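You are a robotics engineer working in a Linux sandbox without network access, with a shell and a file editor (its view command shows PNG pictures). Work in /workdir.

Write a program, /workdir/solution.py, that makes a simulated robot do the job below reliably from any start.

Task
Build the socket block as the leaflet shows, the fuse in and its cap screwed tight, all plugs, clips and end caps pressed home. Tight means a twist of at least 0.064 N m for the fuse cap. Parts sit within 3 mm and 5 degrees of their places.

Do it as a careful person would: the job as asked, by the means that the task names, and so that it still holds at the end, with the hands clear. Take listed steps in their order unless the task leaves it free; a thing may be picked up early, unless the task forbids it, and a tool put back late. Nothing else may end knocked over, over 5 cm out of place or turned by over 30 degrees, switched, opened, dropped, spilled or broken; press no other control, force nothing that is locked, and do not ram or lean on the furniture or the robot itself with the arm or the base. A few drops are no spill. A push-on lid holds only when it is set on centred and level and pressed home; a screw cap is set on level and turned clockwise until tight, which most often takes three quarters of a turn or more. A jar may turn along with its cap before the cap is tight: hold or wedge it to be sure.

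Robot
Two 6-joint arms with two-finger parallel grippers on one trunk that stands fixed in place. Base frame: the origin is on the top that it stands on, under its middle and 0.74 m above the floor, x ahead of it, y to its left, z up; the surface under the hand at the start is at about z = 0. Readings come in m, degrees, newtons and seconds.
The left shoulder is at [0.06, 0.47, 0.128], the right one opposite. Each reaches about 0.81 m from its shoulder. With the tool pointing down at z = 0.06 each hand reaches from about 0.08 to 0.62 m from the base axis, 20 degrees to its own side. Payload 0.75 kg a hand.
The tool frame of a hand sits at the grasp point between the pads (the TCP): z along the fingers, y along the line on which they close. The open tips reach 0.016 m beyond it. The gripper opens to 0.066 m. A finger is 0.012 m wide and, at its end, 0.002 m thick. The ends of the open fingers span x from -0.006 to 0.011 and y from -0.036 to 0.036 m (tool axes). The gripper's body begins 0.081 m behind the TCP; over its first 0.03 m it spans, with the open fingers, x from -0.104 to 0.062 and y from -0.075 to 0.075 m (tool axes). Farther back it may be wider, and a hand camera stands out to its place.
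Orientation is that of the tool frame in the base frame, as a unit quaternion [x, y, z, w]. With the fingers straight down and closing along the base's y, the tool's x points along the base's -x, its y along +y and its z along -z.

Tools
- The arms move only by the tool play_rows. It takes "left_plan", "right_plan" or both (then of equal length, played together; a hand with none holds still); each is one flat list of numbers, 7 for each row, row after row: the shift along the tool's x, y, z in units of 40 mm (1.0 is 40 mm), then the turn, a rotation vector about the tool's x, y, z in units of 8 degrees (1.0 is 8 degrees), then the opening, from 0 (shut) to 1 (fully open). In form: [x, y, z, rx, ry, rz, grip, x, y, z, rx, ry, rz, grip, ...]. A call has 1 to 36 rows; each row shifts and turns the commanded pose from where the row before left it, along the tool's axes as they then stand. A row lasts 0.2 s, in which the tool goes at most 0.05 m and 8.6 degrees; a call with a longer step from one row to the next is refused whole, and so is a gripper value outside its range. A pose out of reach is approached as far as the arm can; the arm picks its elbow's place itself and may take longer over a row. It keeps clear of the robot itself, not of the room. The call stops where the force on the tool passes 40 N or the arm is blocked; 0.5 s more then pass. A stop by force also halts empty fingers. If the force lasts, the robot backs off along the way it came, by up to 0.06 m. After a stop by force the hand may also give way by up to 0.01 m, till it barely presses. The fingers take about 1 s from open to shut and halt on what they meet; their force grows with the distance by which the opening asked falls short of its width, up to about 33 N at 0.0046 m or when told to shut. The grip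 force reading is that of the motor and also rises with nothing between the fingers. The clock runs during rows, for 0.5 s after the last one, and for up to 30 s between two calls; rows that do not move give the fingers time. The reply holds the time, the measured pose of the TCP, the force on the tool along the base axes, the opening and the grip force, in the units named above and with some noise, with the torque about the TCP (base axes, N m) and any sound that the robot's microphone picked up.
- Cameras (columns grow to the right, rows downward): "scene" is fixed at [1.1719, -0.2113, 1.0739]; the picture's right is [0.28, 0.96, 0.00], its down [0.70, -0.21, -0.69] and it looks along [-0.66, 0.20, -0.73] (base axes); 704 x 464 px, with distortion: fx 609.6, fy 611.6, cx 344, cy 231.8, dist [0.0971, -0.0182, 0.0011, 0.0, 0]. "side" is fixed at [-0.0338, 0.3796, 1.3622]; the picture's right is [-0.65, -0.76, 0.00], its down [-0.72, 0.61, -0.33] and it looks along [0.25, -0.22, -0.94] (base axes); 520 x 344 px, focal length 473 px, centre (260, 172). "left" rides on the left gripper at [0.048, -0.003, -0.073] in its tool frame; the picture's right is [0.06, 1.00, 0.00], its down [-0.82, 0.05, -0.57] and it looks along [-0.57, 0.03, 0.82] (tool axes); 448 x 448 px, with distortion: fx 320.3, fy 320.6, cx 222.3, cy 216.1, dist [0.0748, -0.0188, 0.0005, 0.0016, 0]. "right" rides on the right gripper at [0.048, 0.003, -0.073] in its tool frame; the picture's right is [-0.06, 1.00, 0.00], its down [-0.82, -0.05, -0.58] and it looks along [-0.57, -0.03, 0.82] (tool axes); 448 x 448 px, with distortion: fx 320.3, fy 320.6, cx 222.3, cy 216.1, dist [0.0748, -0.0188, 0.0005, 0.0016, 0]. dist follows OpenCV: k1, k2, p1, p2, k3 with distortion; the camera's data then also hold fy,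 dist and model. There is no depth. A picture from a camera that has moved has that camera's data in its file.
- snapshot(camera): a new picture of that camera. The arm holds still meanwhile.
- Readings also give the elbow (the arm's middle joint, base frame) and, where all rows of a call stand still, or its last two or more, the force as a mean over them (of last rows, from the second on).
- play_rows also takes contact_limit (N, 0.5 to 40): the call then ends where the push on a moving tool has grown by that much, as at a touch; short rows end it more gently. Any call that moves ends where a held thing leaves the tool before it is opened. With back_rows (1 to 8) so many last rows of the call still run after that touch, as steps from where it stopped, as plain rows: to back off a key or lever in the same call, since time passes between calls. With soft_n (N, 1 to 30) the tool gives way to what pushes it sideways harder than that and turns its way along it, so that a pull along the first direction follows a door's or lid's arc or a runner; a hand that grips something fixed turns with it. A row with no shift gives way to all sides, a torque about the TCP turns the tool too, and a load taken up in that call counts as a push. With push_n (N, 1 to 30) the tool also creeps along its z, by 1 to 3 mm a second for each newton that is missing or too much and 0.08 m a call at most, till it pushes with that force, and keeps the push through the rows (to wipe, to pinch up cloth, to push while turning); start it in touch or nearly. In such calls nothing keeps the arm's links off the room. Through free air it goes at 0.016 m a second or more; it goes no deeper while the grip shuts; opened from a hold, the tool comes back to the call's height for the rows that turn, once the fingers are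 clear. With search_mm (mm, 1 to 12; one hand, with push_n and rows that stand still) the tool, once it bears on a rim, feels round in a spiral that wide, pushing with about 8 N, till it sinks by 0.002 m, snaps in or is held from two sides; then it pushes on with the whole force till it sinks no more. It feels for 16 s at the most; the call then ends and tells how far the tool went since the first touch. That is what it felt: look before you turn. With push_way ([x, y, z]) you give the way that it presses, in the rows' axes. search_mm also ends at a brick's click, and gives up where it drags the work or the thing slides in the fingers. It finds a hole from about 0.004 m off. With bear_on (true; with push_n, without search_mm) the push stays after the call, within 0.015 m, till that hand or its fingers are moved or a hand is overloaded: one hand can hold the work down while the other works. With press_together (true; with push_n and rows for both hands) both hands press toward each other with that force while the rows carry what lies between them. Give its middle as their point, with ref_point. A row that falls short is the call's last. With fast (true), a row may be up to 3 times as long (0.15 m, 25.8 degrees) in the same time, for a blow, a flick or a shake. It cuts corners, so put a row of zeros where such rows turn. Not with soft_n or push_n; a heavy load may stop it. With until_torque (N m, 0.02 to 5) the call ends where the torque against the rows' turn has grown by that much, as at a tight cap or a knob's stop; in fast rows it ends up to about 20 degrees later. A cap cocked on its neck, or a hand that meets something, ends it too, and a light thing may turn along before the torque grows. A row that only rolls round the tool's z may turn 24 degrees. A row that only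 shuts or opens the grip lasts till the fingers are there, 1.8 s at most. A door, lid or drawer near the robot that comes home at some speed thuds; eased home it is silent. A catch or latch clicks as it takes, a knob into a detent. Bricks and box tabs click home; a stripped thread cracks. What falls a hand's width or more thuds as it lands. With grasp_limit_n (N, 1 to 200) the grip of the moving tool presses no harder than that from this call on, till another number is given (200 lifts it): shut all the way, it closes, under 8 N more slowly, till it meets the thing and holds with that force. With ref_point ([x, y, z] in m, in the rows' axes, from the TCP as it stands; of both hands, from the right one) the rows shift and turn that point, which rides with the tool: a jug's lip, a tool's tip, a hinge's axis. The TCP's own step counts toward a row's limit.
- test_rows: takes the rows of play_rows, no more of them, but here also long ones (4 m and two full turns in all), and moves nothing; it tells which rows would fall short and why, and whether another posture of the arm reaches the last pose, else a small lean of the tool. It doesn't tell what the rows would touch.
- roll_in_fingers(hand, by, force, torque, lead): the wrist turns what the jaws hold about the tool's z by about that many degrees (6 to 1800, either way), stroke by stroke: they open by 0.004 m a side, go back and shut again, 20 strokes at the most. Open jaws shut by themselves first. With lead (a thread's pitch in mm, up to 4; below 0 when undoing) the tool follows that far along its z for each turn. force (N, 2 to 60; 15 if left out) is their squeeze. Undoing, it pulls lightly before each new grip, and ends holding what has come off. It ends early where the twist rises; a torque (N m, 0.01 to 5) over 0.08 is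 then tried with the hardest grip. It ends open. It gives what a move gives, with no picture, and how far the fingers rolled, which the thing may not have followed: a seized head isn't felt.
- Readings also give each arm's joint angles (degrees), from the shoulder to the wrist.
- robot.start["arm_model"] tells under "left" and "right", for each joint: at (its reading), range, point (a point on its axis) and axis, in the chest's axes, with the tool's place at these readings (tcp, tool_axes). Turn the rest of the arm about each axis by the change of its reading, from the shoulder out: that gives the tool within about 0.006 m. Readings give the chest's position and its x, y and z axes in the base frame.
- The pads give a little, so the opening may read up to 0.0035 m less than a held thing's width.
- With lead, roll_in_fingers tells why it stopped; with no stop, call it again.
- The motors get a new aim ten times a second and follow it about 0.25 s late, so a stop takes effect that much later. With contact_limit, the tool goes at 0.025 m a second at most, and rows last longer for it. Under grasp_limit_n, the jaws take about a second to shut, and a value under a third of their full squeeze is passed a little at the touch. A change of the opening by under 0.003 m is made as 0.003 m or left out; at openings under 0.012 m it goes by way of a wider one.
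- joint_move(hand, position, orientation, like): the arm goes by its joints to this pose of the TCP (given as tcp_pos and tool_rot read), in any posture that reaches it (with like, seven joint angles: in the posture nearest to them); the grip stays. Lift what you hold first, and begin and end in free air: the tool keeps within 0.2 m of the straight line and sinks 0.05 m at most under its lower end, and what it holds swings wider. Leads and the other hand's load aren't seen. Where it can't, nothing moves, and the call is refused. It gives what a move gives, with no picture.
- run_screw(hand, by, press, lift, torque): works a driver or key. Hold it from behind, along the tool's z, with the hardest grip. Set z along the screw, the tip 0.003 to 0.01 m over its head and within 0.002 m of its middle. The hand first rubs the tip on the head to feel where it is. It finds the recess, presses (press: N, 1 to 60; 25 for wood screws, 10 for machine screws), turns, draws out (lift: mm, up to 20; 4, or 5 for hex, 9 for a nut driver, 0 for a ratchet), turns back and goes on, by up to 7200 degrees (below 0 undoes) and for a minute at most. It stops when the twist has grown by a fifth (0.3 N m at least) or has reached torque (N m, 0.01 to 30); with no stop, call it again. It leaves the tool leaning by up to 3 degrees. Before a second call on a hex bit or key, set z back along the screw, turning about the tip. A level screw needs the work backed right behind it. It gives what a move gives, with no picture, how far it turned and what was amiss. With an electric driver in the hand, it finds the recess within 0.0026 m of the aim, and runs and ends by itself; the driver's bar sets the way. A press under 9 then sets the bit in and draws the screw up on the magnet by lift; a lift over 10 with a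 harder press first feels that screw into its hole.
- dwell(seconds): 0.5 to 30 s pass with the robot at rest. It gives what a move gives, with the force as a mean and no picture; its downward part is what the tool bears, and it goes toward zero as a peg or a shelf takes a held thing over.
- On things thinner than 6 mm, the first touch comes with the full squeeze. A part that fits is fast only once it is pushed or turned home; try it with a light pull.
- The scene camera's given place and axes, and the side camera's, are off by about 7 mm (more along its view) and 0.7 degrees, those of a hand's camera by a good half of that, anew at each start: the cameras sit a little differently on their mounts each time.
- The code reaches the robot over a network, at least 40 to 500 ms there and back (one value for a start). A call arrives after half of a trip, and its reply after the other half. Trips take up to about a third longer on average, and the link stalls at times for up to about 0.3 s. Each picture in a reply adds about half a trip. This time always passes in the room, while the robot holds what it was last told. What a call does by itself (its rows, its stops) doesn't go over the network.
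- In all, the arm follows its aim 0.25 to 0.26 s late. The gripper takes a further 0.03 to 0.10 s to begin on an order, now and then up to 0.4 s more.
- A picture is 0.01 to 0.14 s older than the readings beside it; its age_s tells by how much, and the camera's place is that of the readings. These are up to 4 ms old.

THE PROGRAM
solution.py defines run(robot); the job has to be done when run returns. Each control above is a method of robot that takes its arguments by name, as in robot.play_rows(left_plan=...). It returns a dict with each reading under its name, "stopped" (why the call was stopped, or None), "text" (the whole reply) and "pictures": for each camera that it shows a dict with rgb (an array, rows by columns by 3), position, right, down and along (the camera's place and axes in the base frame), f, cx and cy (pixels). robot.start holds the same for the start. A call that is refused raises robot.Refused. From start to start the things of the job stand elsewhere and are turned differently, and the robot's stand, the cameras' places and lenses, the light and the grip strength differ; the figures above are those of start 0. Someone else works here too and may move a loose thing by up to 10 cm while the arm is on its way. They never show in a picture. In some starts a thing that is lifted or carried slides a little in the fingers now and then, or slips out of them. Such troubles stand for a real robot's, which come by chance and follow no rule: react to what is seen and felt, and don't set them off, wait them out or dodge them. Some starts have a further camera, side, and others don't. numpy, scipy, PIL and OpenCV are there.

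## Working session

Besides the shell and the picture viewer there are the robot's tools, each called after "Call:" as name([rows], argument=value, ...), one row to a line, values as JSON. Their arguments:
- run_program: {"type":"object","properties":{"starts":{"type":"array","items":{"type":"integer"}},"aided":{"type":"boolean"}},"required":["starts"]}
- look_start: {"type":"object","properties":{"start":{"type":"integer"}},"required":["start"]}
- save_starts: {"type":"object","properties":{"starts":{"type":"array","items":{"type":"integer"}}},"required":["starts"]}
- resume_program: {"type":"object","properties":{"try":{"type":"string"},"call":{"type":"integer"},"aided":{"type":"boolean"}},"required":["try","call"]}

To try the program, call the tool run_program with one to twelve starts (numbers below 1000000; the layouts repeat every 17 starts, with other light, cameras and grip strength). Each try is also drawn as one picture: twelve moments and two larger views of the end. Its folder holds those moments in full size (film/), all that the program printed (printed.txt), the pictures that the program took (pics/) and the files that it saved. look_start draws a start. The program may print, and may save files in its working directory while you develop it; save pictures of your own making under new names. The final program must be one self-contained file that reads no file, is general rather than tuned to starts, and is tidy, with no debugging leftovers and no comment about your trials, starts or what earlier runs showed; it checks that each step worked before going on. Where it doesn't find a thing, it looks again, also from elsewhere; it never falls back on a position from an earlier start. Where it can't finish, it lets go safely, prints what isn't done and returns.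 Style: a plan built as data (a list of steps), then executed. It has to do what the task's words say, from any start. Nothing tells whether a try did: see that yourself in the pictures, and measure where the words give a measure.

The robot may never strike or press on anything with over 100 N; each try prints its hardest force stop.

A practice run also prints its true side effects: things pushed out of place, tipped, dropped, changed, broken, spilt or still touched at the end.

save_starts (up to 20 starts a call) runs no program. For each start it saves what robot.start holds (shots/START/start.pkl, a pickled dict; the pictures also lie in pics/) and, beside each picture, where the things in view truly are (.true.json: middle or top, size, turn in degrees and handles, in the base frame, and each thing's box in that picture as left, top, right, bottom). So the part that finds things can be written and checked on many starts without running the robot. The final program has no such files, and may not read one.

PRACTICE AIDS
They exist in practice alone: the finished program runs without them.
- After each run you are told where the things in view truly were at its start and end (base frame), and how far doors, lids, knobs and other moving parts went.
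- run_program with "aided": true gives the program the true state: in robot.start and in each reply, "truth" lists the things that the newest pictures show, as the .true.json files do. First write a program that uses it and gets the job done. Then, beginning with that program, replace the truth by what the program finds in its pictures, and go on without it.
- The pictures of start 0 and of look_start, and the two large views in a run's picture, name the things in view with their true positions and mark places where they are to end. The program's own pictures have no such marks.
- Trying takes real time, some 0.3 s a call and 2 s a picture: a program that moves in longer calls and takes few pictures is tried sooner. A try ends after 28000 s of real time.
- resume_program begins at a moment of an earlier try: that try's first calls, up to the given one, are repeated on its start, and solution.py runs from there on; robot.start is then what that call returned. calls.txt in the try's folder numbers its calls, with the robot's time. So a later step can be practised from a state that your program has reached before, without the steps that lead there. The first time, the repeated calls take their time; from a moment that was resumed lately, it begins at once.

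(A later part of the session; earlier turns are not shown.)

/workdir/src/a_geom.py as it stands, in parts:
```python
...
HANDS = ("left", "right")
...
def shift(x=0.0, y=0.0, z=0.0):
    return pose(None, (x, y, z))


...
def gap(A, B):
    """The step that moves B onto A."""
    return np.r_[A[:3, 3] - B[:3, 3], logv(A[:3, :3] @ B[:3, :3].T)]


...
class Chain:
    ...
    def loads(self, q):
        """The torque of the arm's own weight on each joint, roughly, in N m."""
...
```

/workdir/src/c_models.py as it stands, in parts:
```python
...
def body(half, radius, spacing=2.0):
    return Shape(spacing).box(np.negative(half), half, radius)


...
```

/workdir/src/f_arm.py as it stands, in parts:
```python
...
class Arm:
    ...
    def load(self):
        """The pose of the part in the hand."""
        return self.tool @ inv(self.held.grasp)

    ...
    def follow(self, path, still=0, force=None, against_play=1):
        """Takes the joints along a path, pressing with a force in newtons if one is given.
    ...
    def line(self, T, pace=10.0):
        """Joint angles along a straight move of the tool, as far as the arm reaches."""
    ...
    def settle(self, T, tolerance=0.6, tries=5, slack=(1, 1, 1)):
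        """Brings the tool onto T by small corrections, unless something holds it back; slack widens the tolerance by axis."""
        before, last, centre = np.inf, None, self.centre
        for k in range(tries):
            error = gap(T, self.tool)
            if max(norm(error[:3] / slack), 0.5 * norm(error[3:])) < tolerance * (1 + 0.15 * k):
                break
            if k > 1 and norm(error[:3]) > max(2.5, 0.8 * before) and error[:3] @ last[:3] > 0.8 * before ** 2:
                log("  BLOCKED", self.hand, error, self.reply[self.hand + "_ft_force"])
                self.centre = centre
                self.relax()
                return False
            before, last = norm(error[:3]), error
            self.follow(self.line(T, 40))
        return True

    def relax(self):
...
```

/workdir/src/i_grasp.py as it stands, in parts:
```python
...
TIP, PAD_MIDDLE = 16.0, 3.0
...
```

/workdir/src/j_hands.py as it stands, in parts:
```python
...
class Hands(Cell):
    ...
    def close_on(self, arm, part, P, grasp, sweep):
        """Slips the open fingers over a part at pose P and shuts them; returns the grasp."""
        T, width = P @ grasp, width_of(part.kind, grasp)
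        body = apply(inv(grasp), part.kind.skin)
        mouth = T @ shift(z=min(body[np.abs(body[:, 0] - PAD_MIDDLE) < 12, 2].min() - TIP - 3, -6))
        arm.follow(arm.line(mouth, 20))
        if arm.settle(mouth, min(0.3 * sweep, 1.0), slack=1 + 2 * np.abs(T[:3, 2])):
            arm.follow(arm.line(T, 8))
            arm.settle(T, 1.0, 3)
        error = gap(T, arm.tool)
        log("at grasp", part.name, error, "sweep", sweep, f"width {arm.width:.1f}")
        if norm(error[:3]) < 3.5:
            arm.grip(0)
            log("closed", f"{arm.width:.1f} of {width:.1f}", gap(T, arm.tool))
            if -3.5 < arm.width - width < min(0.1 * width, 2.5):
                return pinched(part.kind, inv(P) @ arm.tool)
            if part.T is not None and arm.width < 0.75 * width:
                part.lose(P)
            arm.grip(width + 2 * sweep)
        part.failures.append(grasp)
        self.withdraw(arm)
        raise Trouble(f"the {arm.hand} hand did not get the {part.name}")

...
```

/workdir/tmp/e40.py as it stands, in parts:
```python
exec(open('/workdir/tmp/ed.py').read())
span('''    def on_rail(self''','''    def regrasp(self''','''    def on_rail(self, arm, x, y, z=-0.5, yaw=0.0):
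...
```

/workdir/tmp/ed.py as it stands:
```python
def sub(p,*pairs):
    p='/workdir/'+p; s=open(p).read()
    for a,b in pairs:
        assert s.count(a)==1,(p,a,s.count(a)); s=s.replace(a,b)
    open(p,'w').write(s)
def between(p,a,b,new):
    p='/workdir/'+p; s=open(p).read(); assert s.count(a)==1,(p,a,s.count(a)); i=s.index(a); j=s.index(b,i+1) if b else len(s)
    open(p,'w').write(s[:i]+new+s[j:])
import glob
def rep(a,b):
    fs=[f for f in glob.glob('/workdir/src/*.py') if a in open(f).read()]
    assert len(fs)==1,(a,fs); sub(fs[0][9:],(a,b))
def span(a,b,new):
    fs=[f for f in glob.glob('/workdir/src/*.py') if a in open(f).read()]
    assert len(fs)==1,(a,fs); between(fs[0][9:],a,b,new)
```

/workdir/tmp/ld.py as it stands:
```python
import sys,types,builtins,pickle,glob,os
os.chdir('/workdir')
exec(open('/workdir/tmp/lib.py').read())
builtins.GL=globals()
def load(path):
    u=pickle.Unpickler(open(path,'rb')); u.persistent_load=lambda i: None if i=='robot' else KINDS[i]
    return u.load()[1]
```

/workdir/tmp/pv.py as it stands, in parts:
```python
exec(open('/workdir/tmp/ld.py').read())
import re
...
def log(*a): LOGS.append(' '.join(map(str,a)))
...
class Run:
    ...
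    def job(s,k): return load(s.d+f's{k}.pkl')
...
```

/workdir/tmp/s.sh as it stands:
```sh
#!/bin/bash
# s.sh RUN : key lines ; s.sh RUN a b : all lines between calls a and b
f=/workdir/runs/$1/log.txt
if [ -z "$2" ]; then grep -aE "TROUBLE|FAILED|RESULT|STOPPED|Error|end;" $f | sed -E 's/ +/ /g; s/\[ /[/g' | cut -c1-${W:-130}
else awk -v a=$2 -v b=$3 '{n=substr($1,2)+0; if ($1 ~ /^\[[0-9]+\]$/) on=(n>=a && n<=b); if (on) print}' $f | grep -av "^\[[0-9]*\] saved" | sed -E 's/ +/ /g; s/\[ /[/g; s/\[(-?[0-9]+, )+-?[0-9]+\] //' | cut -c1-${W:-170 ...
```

```bash
cd /workdir; W=150 tmp/s.sh 028_start34 116 160; echo; W=150 tmp/s.sh 028_start30 116 150;  echo; W=150 tmp/s.sh 027_start32 125 165
```

```text
[122] measure end cap [0.19 0. -0.14 -0.33 0.06 -0.4 ] edges 0.93/106 at [-0.33 159.79 34.6 ] 89.7 rail [-0.48 0.96 0.03]
[122] RESULT end cap True [-0.33 -0.51 0.7 -0.42 0. -0.36]
[122] === step 1 switch module t 266.2
[127] confirm switch module [0.24 0.08 -0.02 0.03 0.02 0.32] <fill 0.49 edges 0.76/423 q 2.00 lead 20>
[127] plan switch module 3.4 [('pick', 'right', 15), ('fit', 'right', 15)]
[129] before grasp switch module [-0.05 -0.53 -0.03 0.19 -0.06 -0.12] <fill 0.19 edges 0.86/192 q 1.92 lead 0> <cam 0.93/119 ok 1.6>
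[135] at grasp switch module [-1.38 -1.34 -4.1 -0.34 0.37 -0.12] sweep 7.0 width 55.8
[136] TROUBLE Trouble('the right hand did not get the switch module') 
[142] confirm switch module [0.06 -0.08 0.02 -0.02 0.01 -0.01] <fill 0.46 edges 0.77/426 q 2.00 lead 20>
[142] plan switch module 3.7 [('pick', 'right', 15), ('fit', 'right', 15)]
[144] before grasp switch module [-0.04 0.42 -0.25 0.07 -0.03 -0.1 ] <fill 0.58 edges 0.75/238 q 2.07 lead 0> <cam 0.98/44 ok 0.3>
[148] at grasp switch module [-0.1 -0.09 0.45 -0.32 -0.16 0.26] sweep 7.0 width 55.8
[149] closed 41.3 of 41.6 [-1.07 -1.12 -0.4 -0.71 0. 0.19]
[151] inspect 1 switch module [-0.8 -0.02 -0.4 -0.02 0.46 -0.11] share 0.68 of 320 lead 20 width 41.3 <cam 0.95/25 UNTRUSTED 0.1>
[151] plan switch module 2.4 [('fit', 'right', 16)]
[153] inspect 1 switch module [-0.55 -0.04 -0.29 -0.01 -0.55 -0.23] share 0.73 of 320 lead 20 width 41.3 <cam 0.94/233 ok 1.8>
[156] lowered switch module [0.16 0.14 -0.75 0.03 -0.13 0.1 ]
[160] regrasp <fill 0.71 edges 0.69/327 q 2.08 lead 0> [-0.7 -0. 0.37 0. -0.21 0. ] width 41.3 rail [-0.32 0.31 0.16] bend 80

[119] measure end cap [-0.55 0.04 -0.07 0.69 -0.16 -0.11] edges 0.93/87 at [-0.28 160.01 34.79] 90.3 rail [-0.66 0.17 0.02]
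[119] RESULT end cap True [-0.28 -0.29 0.89 0.28 0.21 0.26]
[119] === step 1 switch module t 235.8
[123] confirm switch module [0.08 -0.29 0.08 -0.01 0.02 -0.04] <fill 0.18 edges 0.79/319 q 1.76 lead 20>
[125] confirm switch module [0.03 -0.27 0.05 0.02 0.02 -0.12] <fill 0.34 edges 0.81/492 q 1.96 lead 20>
[125] plan switch module 4.8 [('pick', 'left', 0), ('put', 'left', 0), ('pick', 'right', 0), ('fit', 'right', 0)]
[127] before grasp switch module [0.14 -0.1 -0.14 -0.47 -0.63 0.01] <fill 0.27 edges 0.79/234 q 1.86 lead 0> <cam 0.80/430 ok 1.1>
[133] at grasp switch module [0.47 -0.47 4. 0.05 -0.1 0.1 ] sweep 7.0 width 55.9
[134] TROUBLE Trouble('the left hand did not get the switch module') 
[140] confirm switch module [-0.41 -0.11 -0.01 -0.01 -0.01 -0.1 ] <fill 0.15 edges 0.80/321 q 1.75 lead 20>
[142] confirm switch module [-0.01 0.1 0.02 -0.01 -0. 0.03] <fill 0.32 edges 0.80/494 q 1.93 lead 20>
[142] plan switch module 5.3 [('pick', 'left', 0), ('put', 'left', 0), ('pick', 'right', 0), ('fit', 'right', 0)]
[144] before grasp switch module [-0.09 0.19 -0.49 -0.47 -0.29 -0.17] <fill 0.52 edges 0.78/219 q 2.08 lead 0> <cam 0.81/429 ok 2.1>
[150] at grasp switch module [-0.16 -0.11 1. -0.14 -0.14 -0.04] sweep 7.0 width 65.7

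[127] measure end cap [-0.1 -0.24 0.71 0.25 0.5 -0.35] edges 0.94/107 at [-0.35 160.03 34.98] 89.4 rail [-0.29 -0.14 -0.17]
[127] RESULT end cap True [-0.35 -0.27 1.08 0.31 0.18 -0.42]
[127] === step 1 switch module t 253.1
[132] confirm switch module [0.22 0.07 0.1 0.01 -0.01 -0.27] <fill 0.24 edges 0.85/307 q 1.94 lead 20>
[132] plan switch module 3.6 [('pick', 'right', 15), ('fit', 'right', 15)]
[135] before grasp switch module [-0.51 -0.17 0.52 0.1 1.31 0.03] <fill 0.31 edges 0.88/185 q 2.07 lead 0> <cam 0.97/82 ok 0.4>
[141] at grasp switch module [1.11 0.19 3.34 0.09 -0.42 -0.05] sweep 7.0 width 55.7
[142] TROUBLE Trouble('the right hand did not get the switch module') 
[149] confirm switch module [0.07 0.13 0. -0. -0. 0.09] <fill 0.23 edges 0.85/309 q 1.93 lead 20>
[149] plan switch module 3.7 [('pick', 'right', 15), ('fit', 'right', 15)]
[152] before grasp switch module [-0.43 -0.27 -0.03 -0.1 -0.05 0.05] <fill 0.72 edges 0.74/233 q 2.20 lead 0> <cam 0.90/195 ok 0.7>
[155] BLOCKED right [1.9 2.26 4.3 0.41 -0.56 -0.19] [-18.0, -18.0, -3.8]
[156] at grasp switch module [2.63 10.82 -18.64 0.65 -0.83 -0.06] sweep 7.0 width 55.7
[157] TROUBLE Trouble('the right hand did not get the switch module') 
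[163] confirm switch module [0.06 0.2 -0.06 0. 0.01 0.46] <fill 0.26 edges 0.86/312 q 1.98 lead 20>
[163] plan switch module 6.0 [('pick', 'right', 30), ('fit', 'right', 30)]
```

```bash
cd /workdir; export OMP_NUM_THREADS=1; cat > tmp/tr.py <<'EOF'
import pickle,sys,numpy as np
np.set_printoptions(precision=2,suppress=True,linewidth=200,sign=' ',floatmode='fixed')
T=pickle.load(open(f'/workdir/runs/{sys.argv[1]}/trace.pkl','rb'))
for t in T:
    if int(sys.argv[2])<=t['call']<=int(sys.argv[3]):
        if 'goal' in t: print(t['call'],t['hand'][0],'err',t['goal']-t['q'],'way',np.round(t['way'],1),'cmd-q',(t['cmd']-t['q'])[1:3],'centre',t['centre'][1:3],'slack',t['slack'][1:3],'F',t['F'], '' if t['force'] is None else 'f')
        else: print(t['call'],t['hand'][0],'q',t['q'])
EOF
python3 tmp/tr.py 028_start34 127 136; python3 tmp/tr.py 028_start30 126 134; python3 tmp/tr.py 027_start32 134 156
```

```text
128 r err [ 0.16  0.05  0.07  0.04 -0.08  0.24] way [-1.00  0.20  1.00  1.00 -1.00  1.00] cmd-q [-0.67 -0.91] centre [ 0.71 -1.04] slack [ 0.63  0.44] F [6.1, 6.9, 3.1] 
130 r err [-0.06 -0.34  0.03 -0.18 -0.24  0.23] way [ 1.00  1.00  1.00  0.30 -1.00  1.00] cmd-q [ 0.00 -0.85] centre [ 0.71 -0.94] slack [ 0.63  0.44] F [2.5, 1.6, 2.7] 
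131 r err [-0.05  0.16  0.07  0.10 -0.10 -0.10] way [-0.50 -1.00  0.30 -1.00 -1.00  1.00] cmd-q [-2.43 -1.07] centre [ 0.47 -0.88] slack [ 0.61  0.44] F [6.7, 7.6, -3.5] 
132 r err [-0.16 -0.14  0.18  0.25  0.32 -0.18] way [ 1.00  1.00 -1.00  0.90 -1.00 -0.70] cmd-q [-0.02 -1.44] centre [ 0.54 -0.79] slack [ 0.60  0.45] F [-8.6, -9.1, 0.8] 
133 r err [ 0.12  0.03  0.15 -0.30 -0.59  0.07] way [-1.00 -1.00  1.00  1.00  1.00 -1.00] cmd-q [-2.62 -0.44] centre [ 0.43 -0.64] slack [ 0.59  0.43] F [-0.2, 0.6, -4.6] 
134 r err [ 0.01 -0.02 -0.19  0.17  0.31 -0.05] way [ 1.00  0.20  1.00 -1.00 -1.00  0.60] cmd-q [-1.04 -0.65] centre [ 0.42 -0.52] slack [ 0.59  0.44] F [8.1, 7.3, 2.0] 
135 r err [ 0.00 -0.01  0.73 -0.01 -0.23  0.11] way [ 0.00 -0.20 -1.00  1.00  1.00 -0.40] cmd-q [-1.62 -0.70] centre [ 0.39 -0.61] slack [ 0.59  0.43] F [-8.0, -7.9, -3.1] 
136 r err [ 0.15 -0.27  0.37  0.04 -0.11 -0.08] way [-1.00 -1.00  0.50 -0.00  1.00 -0.20] cmd-q [-2.92  0.02] centre [ 0.36 -0.14] slack [ 0.59  0.39] F [15.8, 14.7, 0.6] 
126 l err [ 0.14  0.45 -0.40 -0.16  0.33  0.05] way [-1.00  1.00 -1.00 -1.00 -1.00  1.00] cmd-q [-0.17 -1.04] centre [-0.00  0.13] slack [ 0.39  0.40] F [-7.9, 9.5, -0.7] 
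128 l err [ 0.03  0.22 -0.69  0.09  0.17  0.31] way [-1.00 -1.00  1.00  1.00 -1.00 -1.00] cmd-q [-2.37 -0.74] centre [ 0.27 -0.12] slack [ 0.42  0.43] F [17.1, -18.8, 1.6] 
129 l err [ 0.05  0.32 -0.77 -0.04  0.38  0.11] way [ 0.30  1.00 -1.00  0.80  1.00  1.00] cmd-q [ 0.12 -2.05] centre [ 0.38 -0.52] slack [ 0.40  0.38] F [-15.9, 16.0, -1.6] 
130 l err [ 0.02 -0.01  0.32  0.11  0.07  0.09] way [ 0.40  1.00  1.00 -0.30 -1.00  0.80] cmd-q [-0.02 -0.58] centre [ 0.56 -0.96] slack [ 0.42  0.43] F [3.7, -4.6, 4.0] 
131 l err [ 0.01 -0.27  0.88 -0.23 -0.97  0.06] way [ 0.10 -0.10  1.00  0.90  0.50  0.70] cmd-q [-1.54  0.25] centre [ 0.52 -0.72] slack [ 0.42  0.45] F [-1.2, 1.5, -0.7] 
132 l err [-0.00 -0.28  0.88  0.12 -0.62 -0.55] way [ 0.10 -1.00  1.00 -1.00 -1.00  0.50] cmd-q [-2.81  0.86] centre [ 0.34 -0.15] slack [ 0.42  0.50] F [11.3, -12.3, 1.6] 
133 l err [-0.04  0.11 -0.97  0.11  0.83 -0.15] way [-0.00 -1.00  1.00  1.00 -1.00 -1.00] cmd-q [-2.62 -0.40] centre [ 0.15  0.38] slack [ 0.44  0.56] F [16.1, -20.0, 0.7] 
134 l err [-0.01  0.70 -0.59 -0.04  0.45  0.42] way [-0.00  0.60 -1.00 -0.00  1.00  0.10] cmd-q [-0.15 -1.68] centre [ 0.21 -0.22] slack [ 0.44  0.50] F [-3.3, 3.4, -0.7] 
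134 r err [ 0.06 -0.04  0.20 -0.17 -0.24 -0.14] way [ 1.00  1.00 -1.00  1.00 -1.00  1.00] cmd-q [-0.54 -0.78] centre [ 0.02 -0.12] slack [ 0.47  0.49] F [-16.6, -17.2, -3.5] 
136 r err [ 0.10  0.87 -0.80  0.07  1.02  0.26] way [ 0.50  1.00 -1.00  1.00 -1.00 -1.00] cmd-q [ 0.33 -1.65] centre [-0.00  0.01] slack [ 0.47  0.47] F [1.0, 0.4, 2.9] 
137 r err [ 0.02 -0.13 -0.23  0.02  0.10 -0.03] way [ 0.80  1.00 -1.00  0.60  1.00  1.00] cmd-q [-0.09 -1.61] centre [ 0.52 -0.47] slack [ 0.52  0.52] F [-4.2, -4.0, 0.3] 
138 r err [ 0.01  0.07 -0.44 -0.00 -0.13  0.11] way [ 1.00  1.00  1.00  0.30 -1.00 -1.00] cmd-q [-0.01 -0.87] centre [ 0.42 -0.59] slack [ 0.52  0.54] F [2.6, 2.0, 3.2] 
139 r err [-0.02 -0.28  1.53  0.04 -0.66 -0.32] way [ 0.10  0.60 -1.00 -0.00 -1.00  0.90] cmd-q [-0.82 -0.18] centre [ 0.44 -0.83] slack [ 0.52  0.51] F [-18.5, -17.9, -2.5] 
140 r err [-0.02 -0.17  0.92  0.13 -0.31  0.01] way [-0.20 -1.00  1.00  0.30 -1.00 -1.00] cmd-q [-2.93  0.81] centre [ 0.25 -0.18] slack [ 0.51  0.45] F [10.5, 10.3, -1.4] 
141 r err [ 0.02 -0.19 -0.26 -0.24  0.07  0.09] way [-0.20 -1.00  1.00  1.00 -1.00  0.10] cmd-q [-3.08  0.25] centre [ 0.14  0.38] slack [ 0.52  0.51] F [20.3, 20.1, 1.1] 
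142 r err [-0.00  0.41 -0.77 -0.13  0.21  0.38] way [-1.00 -1.00 -1.00 -0.20  1.00  1.00] cmd-q [-2.58 -1.44] centre [ 0.01  0.20] slack [ 0.53  0.49] F [-3.1, -3.3, -6.5] 
143 r err [ 0.01 -0.12  0.12  0.12 -0.00  0.01] way [ 0.10  1.00 -1.00 -0.50  1.00  1.00] cmd-q [-0.36 -1.05] centre [ 0.26 -0.27] slack [ 0.51  0.54] F [-17.0, -15.7, -5.9] f
144 r q [ 43.36 -24.43  13.72  11.95  91.91 135.91]
145 r err [ 0.12 -0.23  0.42 -0.14 -0.28  0.00] way [-1.00 -1.00  1.00 -1.00  1.00 -1.00] cmd-q [-1.78  0.60] centre [ 0.00  0.00] slack [ 0.51  0.54] F [7.6, 3.8, 4.8] 
146 l err [-0.02 -0.12  0.53  0.05 -0.24  0.05] way [-1.00  1.00 -1.00 -1.00 -1.00 -1.00] cmd-q [-0.99  0.13] centre [-0.38  0.30] slack [ 0.51  0.33] F [7.3, -5.6, 4.8] 
148 l err [-0.03 -0.19  0.39  0.09 -0.48  0.04] way [ 1.00  1.00 -1.00  1.00  1.00  0.60] cmd-q [-1.12  0.32] centre [-0.43  0.60] slack [ 0.50  0.30] F [-15.6, 16.6, -5.9] 
150 l err [ 0.02  0.45 -0.73 -0.09  0.74  0.11] way [ 1.00 -1.00  1.00  1.00  1.00  1.00] cmd-q [-1.61 -0.02] centre [-0.52  0.81] slack [ 0.49  0.27] F [9.1, -3.5, 5.0] 
151 r err [-0.24 -0.62  1.32  0.28 -0.48 -0.34] way [ 1.00  1.00 -1.00  1.00 -1.00 -1.00] cmd-q [-1.25  0.64] centre [-0.14  0.25] slack [ 0.52  0.56] F [-14.3, -14.3, -2.1] 
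153 r err [-0.05  0.60  0.43  0.00 -0.23  0.02] way [ 1.00 -1.00  1.00  1.00 -1.00 -1.00] cmd-q [-2.89  1.39] centre [-0.51  0.84] slack [ 0.48  0.50] F [15.6, 15.5, 3.6] 
154 r err [ 0.01  0.58 -2.15 -0.15  1.07  0.20] way [-0.50  1.00  1.00  0.00 -1.00  0.20] cmd-q [-0.11 -0.94] centre [-0.12  1.06] slack [ 0.45  0.53] F [5.5, 5.6, 4.1] 
155 r err [ 0.08  0.34 -1.41 -0.16  0.33  0.32] way [ 0.10  1.00 -1.00 -1.00  1.00  1.00] cmd-q [ 0.04 -1.85] centre [ 0.23  0.40] slack [ 0.48  0.47] F [-18.0, -18.0, -3.8] 
156 r err [ 0.05  0.21 -1.14 -0.02  0.58  0.03] way [ 0.00  0.00  0.00  0.00  0.00  0.00] cmd-q [-1.67 -0.46] centre [-0.12  1.06] slack [ 0.50  0.53] F [14.2, 13.8, 2.6] f
```

```bash
cd /workdir; export OMP_NUM_THREADS=1; sed -n '/^class Chain/,$p' src/a_geom.py; cat > tmp/el.py <<'EOF'
exec(open('/workdir/tmp/ld.py').read())
rows=[]
for d in sorted(glob.glob('runs/02[78]_*')):
    T=pickle.load(open(d+'/trace.pkl','rb')); job=load(d+'/s0.pkl'); last={}
    for t in T:
        h=t['hand']; p=last.get(h); last[h]=t
        if p is None or 'goal' not in t or t['force'] is not None or t['stopped'] or 'cmd' not in t or 'cmd' not in p: continue
        ch=job.arms[HANDS.index(h)].chain
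        rows.append(np.r_[t['q'],t['cmd']-t['q'],t['way'],t['q']-p['q'],ch.loads(t['q']),t['goal']-t['q'],t['cmd']-p['cmd'],t['centre'],hash(d)%1000,t['w']])
R=np.array(rows); pickle.dump(R,open('tmp/el.pkl','wb')); q,d,way,dq,L,err,dc,cen=(R[:,6*i:6*i+6] for i in range(8))
print(len(R))
for lo,hi in ((10,35),(35,50),(50,65),(65,80),(80,100),(100,150)):
    m=(q[:,2]>=lo)&(q[:,2]<hi); small=m&(abs(dq[:,1:3]).max(1)<12)
    print(lo,hi,m.sum(),small.sum(),'err sd',err[small].std(0),'load',L[small].mean(0)[1:3])
    for s1 in (-1,1):
        for s2 in (-1,1):
            k=small&(dq[:,1]*s1>0.1)&(dq[:,2]*s2>0.1)
            if k.sum()>5: print('    ',s1,s2,k.sum(),'d',d[k][:,1:3].mean(0),'sd',d[k][:,1:3].std(0),'corr %.2f'%np.corrcoef(d[k,1],d[k,2])[0,1])
EOF
python3 tmp/el.py
```

```text
class Chain:
    """Kinematics of one arm: waist, shoulder, elbow, forearm roll, wrist pitch and wrist roll.

    Poses are in the base frame; all methods take stacks of poses or of joint angles as well.
    """
    AXES = (2, 1, 1, 0, 1, 0)
    TOOL = np.array([[0, 0, 1], [0, 1, 0], [-1, 0, 0]], float)

    def __init__(self, model, chest):
        used = [0, 1, 3, 4, 5, 6]
        points = apply(chest, 1000 * np.array(model["point"], float)[used])
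        tool = chest @ pose(np.array(model["tool_axes"], float).T, 1000 * np.array(model["tcp"], float))
        self.shoulder = points[1]
        self.links = (0, norm(points[2] - points[1]), norm(points[4] - points[2]), 0, 0, norm(tool[:3, 3] - points[4]))
        rest = self.inverse(tool)
        signs = np.sign((self.forward(rest)[2] * (np.array(model["axis"], float)[used] @ chest[:3, :3].T)).sum(1))
        travel = (np.array(model["range"], float) - np.array(model["at"], float)[:, None])[used]
        self.limits = np.sort(rest[:, None] + signs[:, None] * travel, axis=1)

    def forward(self, q):
        """The tool's pose, and the joints' points and axes."""
        R, p = np.eye(3), np.broadcast_to(self.shoulder, q.shape[:-1] + (3,))
        points, directions = [], []
        for j, (axis, length) in enumerate(zip(self.AXES, self.links)):
            R = R @ spins(axis, q[..., j])
            points.append(p)
            directions.append(R[..., axis])
            p = p + length * R[..., 0]
        T = np.zeros(q.shape[:-1] + (4, 4))
        T[..., :3, :3], T[..., :3, 3], T[..., 3, 3] = R @ self.TOOL, p, 1
        return T, np.stack(points, -2), np.stack(directions, -2)

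    def inverse(self, T):
        """Joint angles with the elbow up; NaN where the pose is out of reach."""
        upper, fore = self.links[1:3]
        w = T[..., :3, 3] - self.links[5] * T[..., :3, 2] - self.shoulder
        d = np.linalg.norm(w, axis=-1)
        cosine = (d * d - upper * upper - fore * fore) / (2 * upper * fore)
        bend = np.arccos(np.where(np.abs(cosine) < 1, cosine, np.nan))
        lift = np.arcsin(w[..., 2] / d) + np.arctan2(fore * np.sin(bend), upper + fore * np.cos(bend))
        waist, lift, bend = np.degrees([np.arctan2(w[..., 1], w[..., 0]), lift, bend])
        R = np.swapaxes(spins(2, waist) @ spins(1, bend - lift), -1, -2) @ T[..., :3, :3] @ self.TOOL.T
        wrist = np.degrees([np.arctan2(R[..., 1, 0], -R[..., 2, 0]), np.arccos(np.clip(R[..., 0, 0], -1, 1)),
                            np.arctan2(R[..., 0, 1], R[..., 0, 2])])
        return np.stack([waist, -lift, bend, *wrist], -1)

    def allows(self, q):
        """Whether the gripper's body stays out of the room round the shoulder, which the robot does not let it into."""
        ends = apply(self.forward(q)[0], list(itertools.product((-104, 0, 62), (-75, 0, 75), (-95,)))) - self.shoulder
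        return ((np.hypot(ends[..., 0], ends[..., 1]) > 92) | (ends[..., 2] > 110)).all(-1)

    def jacobian(self, q):
        """The tool's step per degree of each joint."""
        T, points, directions = self.forward(q)
        return np.r_[np.radians(np.cross(directions, T[:3, 3] - points)).T, directions.T]

    def loads(self, q):
        """The torque of the arm's own weight on each joint, roughly, in N m."""
        T, points, directions = self.forward(q)
        masses = ((2, 0.8, (points[..., 1, :] + points[..., 2, :]) / 2), (3, 0.7, (points[..., 2, :] + points[..., 4, :]) / 2),
                  (5, 0.9, T[..., :3, 3] - 130 * T[..., :3, 2]))
        out = np.zeros(q.shape)
        for joints, mass, centre in masses:
            lever = (centre[..., None, :] - points[..., :joints, :]) / 1000
            out[..., :joints] += mass * 9.81 * (np.cross(lever, -EZ) * directions[..., :joints, :]).sum(-1)
        return out
7000
10 35 356 242 err sd [0.07 0.35 0.67 0.14 0.45 0.19] load [8.84 3.69]
     -1 -1 53 d [-2.49 -0.99] sd [0.8  0.65] corr -0.47
     -1 1 65 d [-2.32 -0.35] sd [0.95 0.87] corr -0.59
     1 -1 64 d [-0.53 -0.77] sd [0.59 0.77] corr -0.68
     1 1 28 d [-0.55 -0.34] sd [0.79 0.78] corr -0.59
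35 50 657 449 err sd [0.1  0.44 0.48 0.15 0.34 0.22] load [8.15 3.66]
     -1 -1 65 d [-2.61 -0.97] sd [0.38 0.43] corr -0.12
     -1 1 143 d [-2.53 -0.13] sd [0.44 0.44] corr -0.65
     1 -1 143 d [-0.42 -0.65] sd [0.74 0.49] corr -0.15
     1 1 47 d [-0.53 -0.  ] sd [0.49 0.45] corr -0.23
50 65 1780 1581 err sd [0.09 0.2  0.33 0.13 0.28 0.18] load [7.7  3.59]
     -1 -1 262 d [-2.62 -0.84] sd [0.32 0.35] corr -0.46
     -1 1 277 d [-2.46 -0.03] sd [0.46 0.34] corr -0.31
     1 -1 213 d [-0.4  -0.75] sd [0.47 0.43] corr -0.72
     1 1 397 d [-0.31  0.09] sd [0.28 0.38] corr -0.64
65 80 1491 1121 err sd [0.12 0.18 0.28 0.16 0.26 0.21] load [6.79 3.52]
     -1 -1 138 d [-2.27 -0.86] sd [0.42 0.32] corr -0.06
     -1 1 200 d [-2.26 -0.03] sd [0.43 0.32] corr -0.31
     1 -1 203 d [-0.26 -0.79] sd [0.32 0.34] corr -0.51
     1 1 195 d [-0.23  0.05] sd [0.3  0.32] corr -0.39
80 100 2135 1772 err sd [0.11 0.15 0.21 0.18 0.23 0.24] load [5.91 3.42]
     -1 -1 145 d [-2.06 -0.81] sd [0.37 0.3 ] corr -0.19
     -1 1 206 d [-2.07 -0.01] sd [0.43 0.28] corr -0.35
     1 -1 330 d [-0.23 -0.79] sd [0.34 0.31] corr -0.44
     1 1 306 d [-0.15  0.04] sd [0.31 0.3 ] corr -0.24
100 150 581 490 err sd [0.4  4.21 5.82 1.13 3.67 0.46] load [3.93 3.09]
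     -1 -1 74 d [-1.5  -0.82] sd [0.38 0.25] corr 0.01
     -1 1 58 d [-1.55  0.07] sd [0.61 0.27] corr -0.20
     1 -1 41 d [-0.11 -0.7 ] sd [0.25 0.27] corr 0.08
     1 1 211 d [0.04 0.14] sd [0.34 0.27] corr -0.19
```

```bash
cd /workdir; python3 - <<'EOF'
exec(open('/workdir/tmp/ed.py').read())
rep('''            arm.settle(T, 1.0, 3)
''','''            if arm.settle(T, 1.0, 3):
                arm.settle(T, 2.5, 3)
''')
EOF
W=170 tmp/s.sh 027_start32 555 605; python3 tmp/tr.py 027_start32 568 577 | cut -c1-220; ls runs/027_start32/ | grep "v05[5-8]"
```

```text
[562] measure data module [0.82 -0.56 -0.24 -0.57 0.27 -0.21] edges 0.87/213 at [0.1 -123.39 38.02] -90.4 rail [-0.8 0.81 -0.18]
[562] RESULT data module False [0.1 1.61 0.02 0.1 0.02 -0.22]
[562] === step 7 end cap t 1001.7
[567] confirm end cap [0.01 0.14 -0.02 -0. -0.01 0.12] <fill 0.77 edges 0.88/169 q 2.53 lead 20>
[567] plan end cap 11.6 [('pick', 'left', 15), ('pass', 'left', 48), ('fit', 'right', 0)]
[569] before grasp end cap [-0.04 -0.19 0.51 -0.07 0.11 -0.12] <fill 0.68 edges 0.90/134 q 2.49 lead 0> <cam 0.96/146 ok 1.4>
[573] STOPPED left stopped in row 3 (left hand): the force on the tool passed its limit at 58 N (the readings are from after the stop); the commanded pose is now the meas
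[574] STOPPED left stopped in row 1 (left hand): the force on the tool passed its limit at 45 N (the readings are from after the stop); the commanded pose is now the meas
[575] STOPPED left stopped in row 1 (left hand): the force on the tool passed its limit at 40 N (the readings are from after the stop); the commanded pose is now the meas
[575] BLOCKED left [2.06 3.04 -10.49 0.91 0.47 -0.35] [-3.7, 1.1, 4.8]
[576] at grasp end cap [3.54 2.13 -10.97 0.45 0.31 -0.2 ] sweep 2.5 width 43.9
[577] TROUBLE Trouble('the left hand did not get the end cap') 
[583] confirm end cap [-0.23 0.47 -0.01 0. 0. 0.9 ] <fill 0.74 edges 0.74/179 q 2.22 lead 20>
[583] plan end cap 11.6 [('pick', 'left', 15), ('pass', 'left', 48), ('fit', 'right', 0)]
[585] before grasp end cap [0.47 0.14 0.13 -0.02 -0.26 0.06] <fill 0.77 edges 0.63/125 q 2.03 lead 0> <cam 0.93/230 ok 1.9>
[589] at grasp end cap [-0.24 -0.69 0.46 -0.33 0.07 -0.24] sweep 2.5 width 43.9
[590] closed 37.9 of 38.7 [-0.43 -0.29 0.75 -0.21 -0.02 0.02]
[592] inspect 1 end cap [-1.73 -0.1 -0.02 -0.03 0.49 -0.04] share 0.75 of 148 lead 20 width 37.9 <cam 0.93/215 ok 1.2>
[592] plan end cap 5.5 [('pass', 'left', 48), ('fit', 'right', 0)]
[594] inspect 1 end cap [-1.66 -0.02 -0.01 -0.01 0.29 -0.05] share 0.77 of 149 lead 20 width 37.9 <cam 0.92/148 ok 0.8>
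[597] hand over end cap [-1.63 -1.36 0.68 0.22 -0.24 0.2 ] share 0.89 of 61 <cam 0.93/107 ok 0.5> [0.89, 0.89, 0.89, 0.64, 0.89]
[601] at grasp end cap [-0.29 0.4 0.8 0.27 -0.15 0.16] sweep 4.5 width 66.0
[602] closed 56.9 of 57.6 [0. 1.59 1.2 0.18 -0.06 0.49]
568 l err [-0.07 -0.14  0.06  0.08 -0.07  0.02] way [-1.00  1.00  1.00  1.00 -1.00 -1.00] cmd-q [-0.20  0.29] centre [-0.33  0.10] slack [ 0.52  0.44] F [0.8, 0.3, 5.6] 
570 l err [ 0.07  0.33 -0.05  0.13 -0.46 -0.22] way [ 1.00  1.00  1.00  1.00 -1.00 -1.00] cmd-q [ 0.18  0.25] centre [-0.39  0.13] slack [ 0.51  0.44] F [-0.7, -1.7, 5.5] 
571 l err [ 0.00 -0.41 -0.16 -0.31  0.19  0.69] way [ 0.50  1.00 -0.40  1.00 -1.00 -1.00] cmd-q [-0.32 -0.51] centre [-0.18  0.10] slack [ 0.53  0.44] F [-2.4, 5.7, 1.7] 
572 l err [-0.09 -0.02 -0.05  0.15  0.19 -0.73] way [ 0.00 -1.00 -1.00 -1.00  1.00  1.00] cmd-q [-1.61 -0.78] centre [-0.41 -0.01] slack [ 0.51  0.45] F [0.0, 0.3, -8.0] 
573 l err [ 0.69  1.97  0.79  0.82 -2.07 -0.24] way [ 1.00  1.00  1.00  1.00 -1.00 -1.00] cmd-q [ 0.00  0.00] centre [ 0.00  0.00] slack [ 0.51  0.45] F [-4.0, 0.9, 8.1] 
574 l err [ 0.67  2.15  0.68  0.84 -1.95 -0.01] way [ 1.00  1.00  1.00  1.00 -1.00 -1.00] cmd-q [ 0.00  0.00] centre [ 0.00  0.00] slack [ 0.51  0.45] F [-4.2, 0.6, 7.3] 
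575 l err [ 0.81  2.20  0.63  0.71 -1.98  0.20] way [ 1.00  1.00  1.00  1.00 -1.00 -0.10] cmd-q [ 0.00  0.00] centre [ 0.00  0.00] slack [ 0.51  0.45] F [-3.7, 1.1, 4.8] 
576 l err [ 0.31  0.08  0.02  0.04 -0.60 -0.01] way [ 0.00  0.00  0.00  0.00  0.00  0.00] cmd-q [-0.40 -0.25] centre [ 0.00  0.00] slack [ 0.51  0.45] F [1.0, 0.3, -7.8] f
577 l err [ 0.58  0.59  0.23 -0.24 -0.34  0.42] way [-1.00 -1.00 -1.00 -1.00  1.00  1.00] cmd-q [-0.52 -0.53] centre [ 0.00  0.00] slack [ 0.51  0.45] F [1.2, -0.1, -8.1] 
v0562_3_measure.jpg
v0562_4_measure.jpg
v0567_5_confirm.jpg
v0567_6_confirm.jpg
v0569_7_before.jpg
v0583_8_confirm.jpg
v0583_9_confirm.jpg
v0585_0_before.jpg
```

```bash
cd /workdir; python3 - <<'EOF'
exec(open('/workdir/tmp/ed.py').read())
span('''        mouth = T @ shift(z=min(body''','''        error = gap(T, arm.tool)
        log("at grasp"''','''        reach = max(TIP + 3 - body[np.abs(body[:, 0] - PAD_MIDDLE) < 12, 2].min(), 6)
        mouth, past = T @ shift(z=-reach), T @ shift(z=min(8 - reach, 0))
        arm.follow(arm.line(mouth, 20))
        if arm.settle(mouth, min(0.3 * sweep, 1.0), slack=1 + 2 * np.abs(T[:3, 2])) and arm.ease(past, 2.2) and arm.ease(T, 1.0):
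            arm.settle(T, 2.5, 3)
''')
rep('''            self.follow(self.line(T, 40))
        return True
''','''            if self.follow(self.line(T, 40)):
                return False
        return True

    def ease(self, T, tolerance):
        """Takes the tool straight to T where it may meet something; returns whether the way was free."""
        return not self.follow(self.line(T, 8)) and self.settle(T, tolerance, 3)
''')
EOF
W=150 tmp/s.sh 027_start36 1470 1860 | grep -v "feel\|hover\|inspect\|  push" | head -120
```

```text
[1470] closed 24.8 of 25.4 [-0.36 -0.07 0.49 0.04 0.26 0.38]
[1472] plan white stick 0.0 [('fit', 'right', 0)]
[1477] measure data module [0.18 0.05 0.1 -0.09 0.07 -0.74] edges 0.84/121 at [0.23 -126.49 38.01] -90.7 rail [-1.13 0.27 -0.01]
[1486] push 10 [-0.01 -0.2 5.96 0.26 0. 0.07] [5.28 9.07 12.6 ] [0. 0.] bend 76
[1487] push 13 [-0. 0.3 5.76 0.26 0. 0.15] [3.16 2.74 12. ] [0. 0.] bend 76
[1488] push 17 [-0.11 0.2 5.66 0.26 -0. -0.09] [3.41 6.45 13.8 ] [0. 0.] bend 76
[1489] push 20 [-0.1 0.2 5.36 0.17 -0.08 -0.09] [3.13 5.14 15.1 ] [0. 0.] bend 76
[1490] HEARD snap
[1490] push 23 [-0.31 -0.31 0.67 -0.07 0.01 0.23] [7.05 11.1 18.5 ] [0. 0.] bend 76
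[1491] HEARD pop
[1491] pressed white stick False [-0.03 -0.55 0.88 -0.07 0.01 0.16]
[1493] seen [-0.54 -0.58 0.96 0.47 -0.07 0.12]
[1502] measure white stick [0.17 0.22 -0.66 -0.08 0.36 -0.22] edges 0.92/50 at [-0.53 -138.79 81. ] 179.2 rail [-0.93 0.17 0.01]
[1502] RESULT white stick False [-0.37 -0.36 0.3 0.39 0.29 -0.1 ]
[1510] tamp white stick right [-0.03 0.23 1.26 0.33 -0.11 0.46]
[1511] push 10 [-0.2 -0.9 1.57 0.07 -0.12 0.15] [0.7 0.01 8.5 ] [0. 0.] bend 74
[1512] push 13 [-0.39 -0.7 1.57 0.07 -0.12 0.15] [3.18 1.64 13.6 ] [0. 0.] bend 74
[1513] push 17 [-0.3 -0.7 1.47 0.07 -0.12 0.15] [0.4 -0.29 14.7 ] [0. 0.] bend 74
[1514] push 20 [-0.3 -0.7 1.37 0.07 -0.12 0.15] [4.22 6.16 22.8 ] [0. 0.] bend 74
[1515] push 23 [-0.08 -0.31 1.17 0.08 -0.38 0.61] [1.07 2.01 23.6 ] [0. 0.] bend 74
[1516] push 27 [-0.2 -0.8 1.27 0.07 -0.12 0.3 ] [0.55 3.71 24.7 ] [0. 0.] bend 74
[1517] push 30 [-0.29 -0.3 1.16 0.23 -0.16 0.56] [3.66 2.65 29.1 ] [0. 0.] bend 74
[1518] push 33 [-0.39 -1. 1.18 0.02 -0.01 0.71] [8.03 12.21 37.1 ] [0. 0.] bend 74
[1525] measure white stick [-0.12 -0.34 0.49 0.62 -0.04 0.15] edges 0.92/50 at [-0.56 -139.13 81.49] 179.4 rail [-0.79 0.18 -0.08]
[1525] RESULT white stick True [-0.49 -0.7 0.79 1. 0.25 0.05]
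[1525] MEND end cap {'snap': 11, 'pop': 1}
[1529] measure end cap [-0.07 -0.85 0.74 -0.17 -0.6 0.36] edges 0.92/89 at [0.31 -160.52 34.67] -90.1 rail [-0.83 0.31 -0.13]
[1529] RESULT end cap False [0.31 -0.22 0.77 0.57 0.21 0. ]
[1529] TROUBLE Trouble('no hand can press the end cap home') 
[1533] measure end cap [-0.01 0.06 -0.06 0.04 0.22 -0.07] edges 0.93/89 at [0.33 -160.57 34.62] -90.2 rail [-0.83 0.42 -0.14]
[1533] RESULT end cap False [0.33 -0.27 0.72 0.61 0.43 -0.06]
[1533] TROUBLE Trouble('no hand can press the end cap home') 
[1537] measure end cap [-0.02 -0.08 -0.09 -0.04 -0.21 0.06] edges 0.90/89 at [0.29 -160.64 34.52] -90.1 rail [-0.74 0.41 -0.17]
[1537] RESULT end cap False [0.29 -0.34 0.62 0.57 0.21 0.03]
[1537] TROUBLE Trouble('no hand can press the end cap home') 
[1541] measure end cap [0.04 0.07 0.04 0.27 -0.11 0.01] edges 0.89/89 at [0.36 -160.58 34.56] -90.1 rail [-0.73 0.41 -0.19]
[1541] RESULT end cap False [0.36 -0.28 0.66 0.84 0.1 0.05]
[1541] TROUBLE Trouble('no hand can press the end cap home') 
[1546] measure end cap [-0.04 -0.05 -0.06 -0.24 -0.07 -0.01] edges 0.91/89 at [0.29 -160.59 34.51] -90.1 rail [-0.68 0.38 -0.19]
[1546] RESULT end cap False [0.29 -0.29 0.61 0.61 0.03 0.05]
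[1546] TROUBLE Trouble('the end cap does not go home') 
[1550] confirm end cap [-0. -0.08 0.09 -0.66 0.18 -0.04] <fill 0.71 edges 0.92/89 q 2.55 lead 20>
[1550] plan end cap 1.1 [('pick', 'right', 0), ('fit', 'right', 0)]
[1552] before grasp end cap [-0.07 0.1 -0.26 0.1 -0.06 0.32] <fill 0.84 edges 0.77/71 q 2.38 lead 0> <cam 0.85/350 ok 0.6>
[1557] at grasp end cap [0.43 0.23 0.71 -0.15 -0.19 0.22] sweep 4.199999999942396 width 65.9
[1558] HEARD pop
[1558] closed 56.9 of 57.6 [-0.08 -0.07 0.01 -0.14 -0.03 0.46]
[1560] plan end cap 0.0 [('fit', 'right', 0)]
[1573] push 10 [-0. -0.1 2.35 -0.08 -0.1 0.08] [2.35 3.63 4.4 ] [0. 0.] bend 85
[1574] push 13 [-0.02 0. 1.54 0.01 0.14 0.08] [4.11 6.86 8.8 ] [0. 0.] bend 85
[1575] push 17 [-0.02 -0.1 1.24 0.01 0.14 0.08] [4.69 8.16 14. ] [0. 0.] bend 85
[1576] HEARD snap
[1576] push 20 [0.37 0.1 0.33 0.16 -0.02 0.08] [6.95 11.2 19.5 ] [0. 0.] bend 85
[1577] pressed end cap True [1.24 0.13 0.53 0.08 -0.1 0.16]
[1585] measure end cap [-0.36 0.19 0.18 0.4 0.38 -0.18] edges 0.91/89 at [0.32 -160.16 34.6 ] -90.1 rail [-1.06 0.19 -0.06]
[1585] RESULT end cap True [0.32 0.14 0.7 0.48 0.27 -0.03]
[1585] MEND end cap {'snap': 12, 'pop': 2}
[1590] measure end cap [-0.71 0.68 -2.75 -1.06 0.99 0.42] edges 0.79/83 at [-0.48 160.79 31.9 ] 90.1 rail [-0.84 0.17 -0.05]
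[1590] RESULT end cap False [-0.48 0.49 -2. -0.48 1.01 0.14]
[1600] tamp end cap left [0.28 -0.3 4.22 -0.49 -0.2 -0.07]
[1601] push 10 [0. -0. 4.32 -0.49 -0.2 -0.07] [-0.62 1.29 24.2 ] [0. 0.] bend 97
[1602] push 13 [0.01 -0. 4.32 -0.38 -0.21 -0.07] [3.12 -1.36 24.9 ] [0. 0.] bend 97
[1603] push 17 [0. -0.01 4.23 -0.38 -0.32 -0.07] [1.45 -3.48 27.4 ] [0. 0.] bend 97
[1604] push 20 [0. 0.09 4.23 -0.38 -0.32 -0.07] [3.56 -4.55 32.2 ] [0. 0.] bend 97
[1605] push 23 [-0.1 0.08 4.25 -0.28 -0.44 0.27] [1.04 -2.79 35. ] [0. 0.] bend 97
[1606] STOPPED left stopped in row 10 (left hand): the force on the tool passed its limit at 41 N (the readings are from after the stop); the commande
[1613] measure end cap [0.11 -0.52 1.47 0.1 -0.28 0.17] edges 0.80/88 at [-0.66 160.15 33.37] 90.3 rail [-0.54 0.29 -0.05]
[1613] RESULT end cap True [-0.66 -0.15 -0.53 -0.39 0.73 0.31]
[1613] MEND white stick {'snap': 12, 'pop': 2}
[1619] measure white stick [0.13 0.96 -0.15 -0.5 -0.02 -0.26] edges 0.92/50 at [-0.39 -138.31 81.34] 179.1 rail [-0.67 0.31 -0.15]
[1619] RESULT white stick False [-0.37 0.26 0.64 0.5 0.23 -0.21]
[1625] tamp white stick right [-0.4 -0.22 0.88 0.17 -0.07 -0.05]
[1626] push 10 [-0.3 -0.5 1.53 0.01 -0.02 0.05] [-0.21 0.6 9.7 ] [0. 0.] bend 74
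[1627] push 13 [-0.29 -0.5 1.43 -0.09 -0.08 0.05] [6.45 11.09 19.5 ] [0. 0.] bend 74
[1628] push 17 [-0.29 -0.5 1.32 0.07 -0.12 0.05] [4.5 7.36 22.5 ] [0. 0.] bend 74
[1629] push 20 [-0.29 -0.2 1.53 -0.04 -0.18 0.05] [1.87 2.23 21.4 ] [0. 0.] bend 74
[1630] push 23 [-0.48 -0.51 1.42 0.02 -0.28 0.31] [7.16 10.2 28. ] [0. 0.] bend 74
[1631] push 27 [0.21 0.6 1.5 0.28 -0.53 0.21] [-2.86 -3.14 27.2 ] [2.23 3.17] bend 74
[1632] push 30 [0.01 0.1 1.28 0.44 -0.57 0.47] [4.27 9.46 36. ] [2.23 3.17] bend 74
[1633] STOPPED right stopped in row 5 (right hand): the force on the tool passed its limit at 43 N (the readings are from after the stop); the command
[1640] measure white stick [0.43 0.05 -0.18 -0.24 -0.11 0.62] edges 0.93/50 at [-0.01 -138.21 81.16] 179.7 rail [-0.69 0.25 -0.13]
[1640] RESULT white stick True [0.06 0.3 0.46 0.27 0.12 0.41]
[1640] MEND teal stick {'snap': 12, 'pop': 2}
[1644] measure teal stick [0.09 0.33 -0.17 0.02 0.01 -0.31] edges 0.87/48 at [-0.15 -113.88 77.8 ] -0.9 rail [-0.71 0.3 -0.15]
[1644] RESULT teal stick False [-0.37 0.68 1.18 0.19 -0.57 -0.21]
[1650] tamp teal stick right [0.23 0.33 0.69 -0.1 -0.12 -0.21]
[1651] push 10 [-0. -0.2 1.76 0.01 -0.06 0.05] [-0.97 -2.41 10.5 ] [0. 0.] bend 68
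[1652] push 13 [-0.5 -0.9 1.67 -0.15 -0.01 0.05] [-2.24 -4.23 8.6 ] [0. 0.] bend 68
[1653] push 17 [-0.2 -0.6 1.57 -0.15 -0.01 0.05] [0.12 -1.2 17.9 ] [0. 0.] bend 68
[1654] push 20 [-0.31 -0.7 1.47 -0.05 0.04 0.05] [6.78 8.69 24.3 ] [0. 0.] bend 68
[1655] push 23 [-0.6 -0.8 1.47 -0.05 0.05 0.3 ] [1.67 2.02 23.8 ] [0. 0.] bend 68
[1656] push 27 [-0.59 -0.81 1.37 -0.14 -0.27 0.46] [3.49 7.85 29.8 ] [0. 0.] bend 68
[1657] push 30 [-0.4 -0.7 1.35 0.06 -0.16 0.2 ] [-0.69 -1.01 30. ] [0.63 1.42] bend 68
[1658] push 33 [-0.51 -0.7 1.25 0.21 0.06 0.46] [6.18 8.69 37.7 ] [0.63 1.42] bend 68
[1665] measure teal stick [-0.1 -0.21 -0.71 0.23 -0. -0.43] edges 0.89/48 at [-0.24 -114.09 77.09] -1.3 rail [-0.78 0.3 -0.12]
[1665] RESULT teal stick True [-0.48 0.46 0.47 0.42 -0.57 -0.64]
[1665] MEND pink stick {'snap': 12, 'pop': 2}
[1669] measure pink stick [0.69 1.98 0.62 -0.44 0.14 0.02] edges 0.94/43 at [0.15 -87.19 75.58] -0.8 rail [-0.82 0.35 -0.13]
[1669] RESULT pink stick False [0.36 1.21 0.68 0.19 0.17 -0.72]
[1675] tamp pink stick right [-0.15 -0.31 0.77 -0.09 -0.42 -0.22]
[1676] push 10 [-0.11 -0.4 1.36 -0.15 -0.05 0.03] [1.07 2.01 9. ] [0. 0.] bend 61
[1677] push 13 [-0.11 -0.5 1.26 -0.15 -0.05 0.14] [2.84 4.74 15.5 ] [0. 0.] bend 61
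[1678] push 17 [-0.11 -0.5 1.16 -0.15 -0.05 0.14] [4.99 7.87 19.6 ] [0. 0.] bend 61
[1679] push 20 [-0.11 -0.8 0.96 -0.15 -0.05 0.04] [-2.14 -4.23 15.6 ] [0. 0.] bend 61
[1680] push 23 [-0.3 -0.3 0.85 -0.05 -0.25 0.45] [7.18 9. 26.9 ] [0. 0.] bend 61
[1681] push 27 [0.1 -0.4 0.84 -0.04 -0.51 0.19] [-0.62 1.79 28.1 ] [2.06 2.59] bend 61
[1682] push 30 [0.29 -0.6 0.82 0.22 -0.5 0.29] [-1.13 2.38 30.6 ] [2.06 2.59] bend 61
[1683] push 33 [0.19 -0.8 0.72 0.22 -0.5 0.04] [2.71 6.24 35.7 ] [2.06 2.59] bend 61
[1690] measure pink stick [0.02 -0.72 -0.03 -0.1 -0.08 -0. ] edges 0.93/43 at [0.25 -87.86 75.54] -0.8 rail [-0.88 0.3 -0.14]
[1690] RESULT pink stick True [0.38 0.49 0.65 0.09 0.09 -0.72]
[1690] MEND purple stick {'snap': 12, 'pop': 2}
[1694] measure purple stick [0.45 2.09 -0.74 -0.64 -0.3 -0.07] edges 0.91/32 at [-0.01 -63.9 77.51] -0.1 rail [-0.85 0.27 -0.16]
[1694] RESULT purple stick False [0.16 0.43 -0.64 0.05 -0.08 -0.07]
[1701] tamp purple stick right [0.18 0.72 1.89 0.26 -0.28 0.1 ]
[1702] push 10 [-0.2 -0.4 1.8 0.14 -0.17 0.1 ] [0.47 1.91 11.5 ] [0. 0.] bend 55
[1703] push 13 [-0. -1. 1.81 0.03 -0.05 0.1 ] [1.28 1.82 12.9 ] [0. 0.] bend 55
[1704] push 17 [-0.2 -0.9 1.81 0.03 -0.05 -0.14] [0.67 -4.89 12.9 ] [0. 0.] bend 55
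[1705] push 20 [-0.21 -0.9 1.71 0.04 0.07 -0.02] [0.36 -4.4 14.7 ] [0. 0.] bend 55
[1706] push 23 [-0.4 -0.5 1.7 0.14 -0.28 0.55] [6.47 9.79 25.7 ] [0. 0.] bend 55
[1707] push 27 [-0.3 -1.9 1.52 -0.2 -0.27 0.32] [5.07 9.67 30.9 ] [0. 0.] bend 55
```

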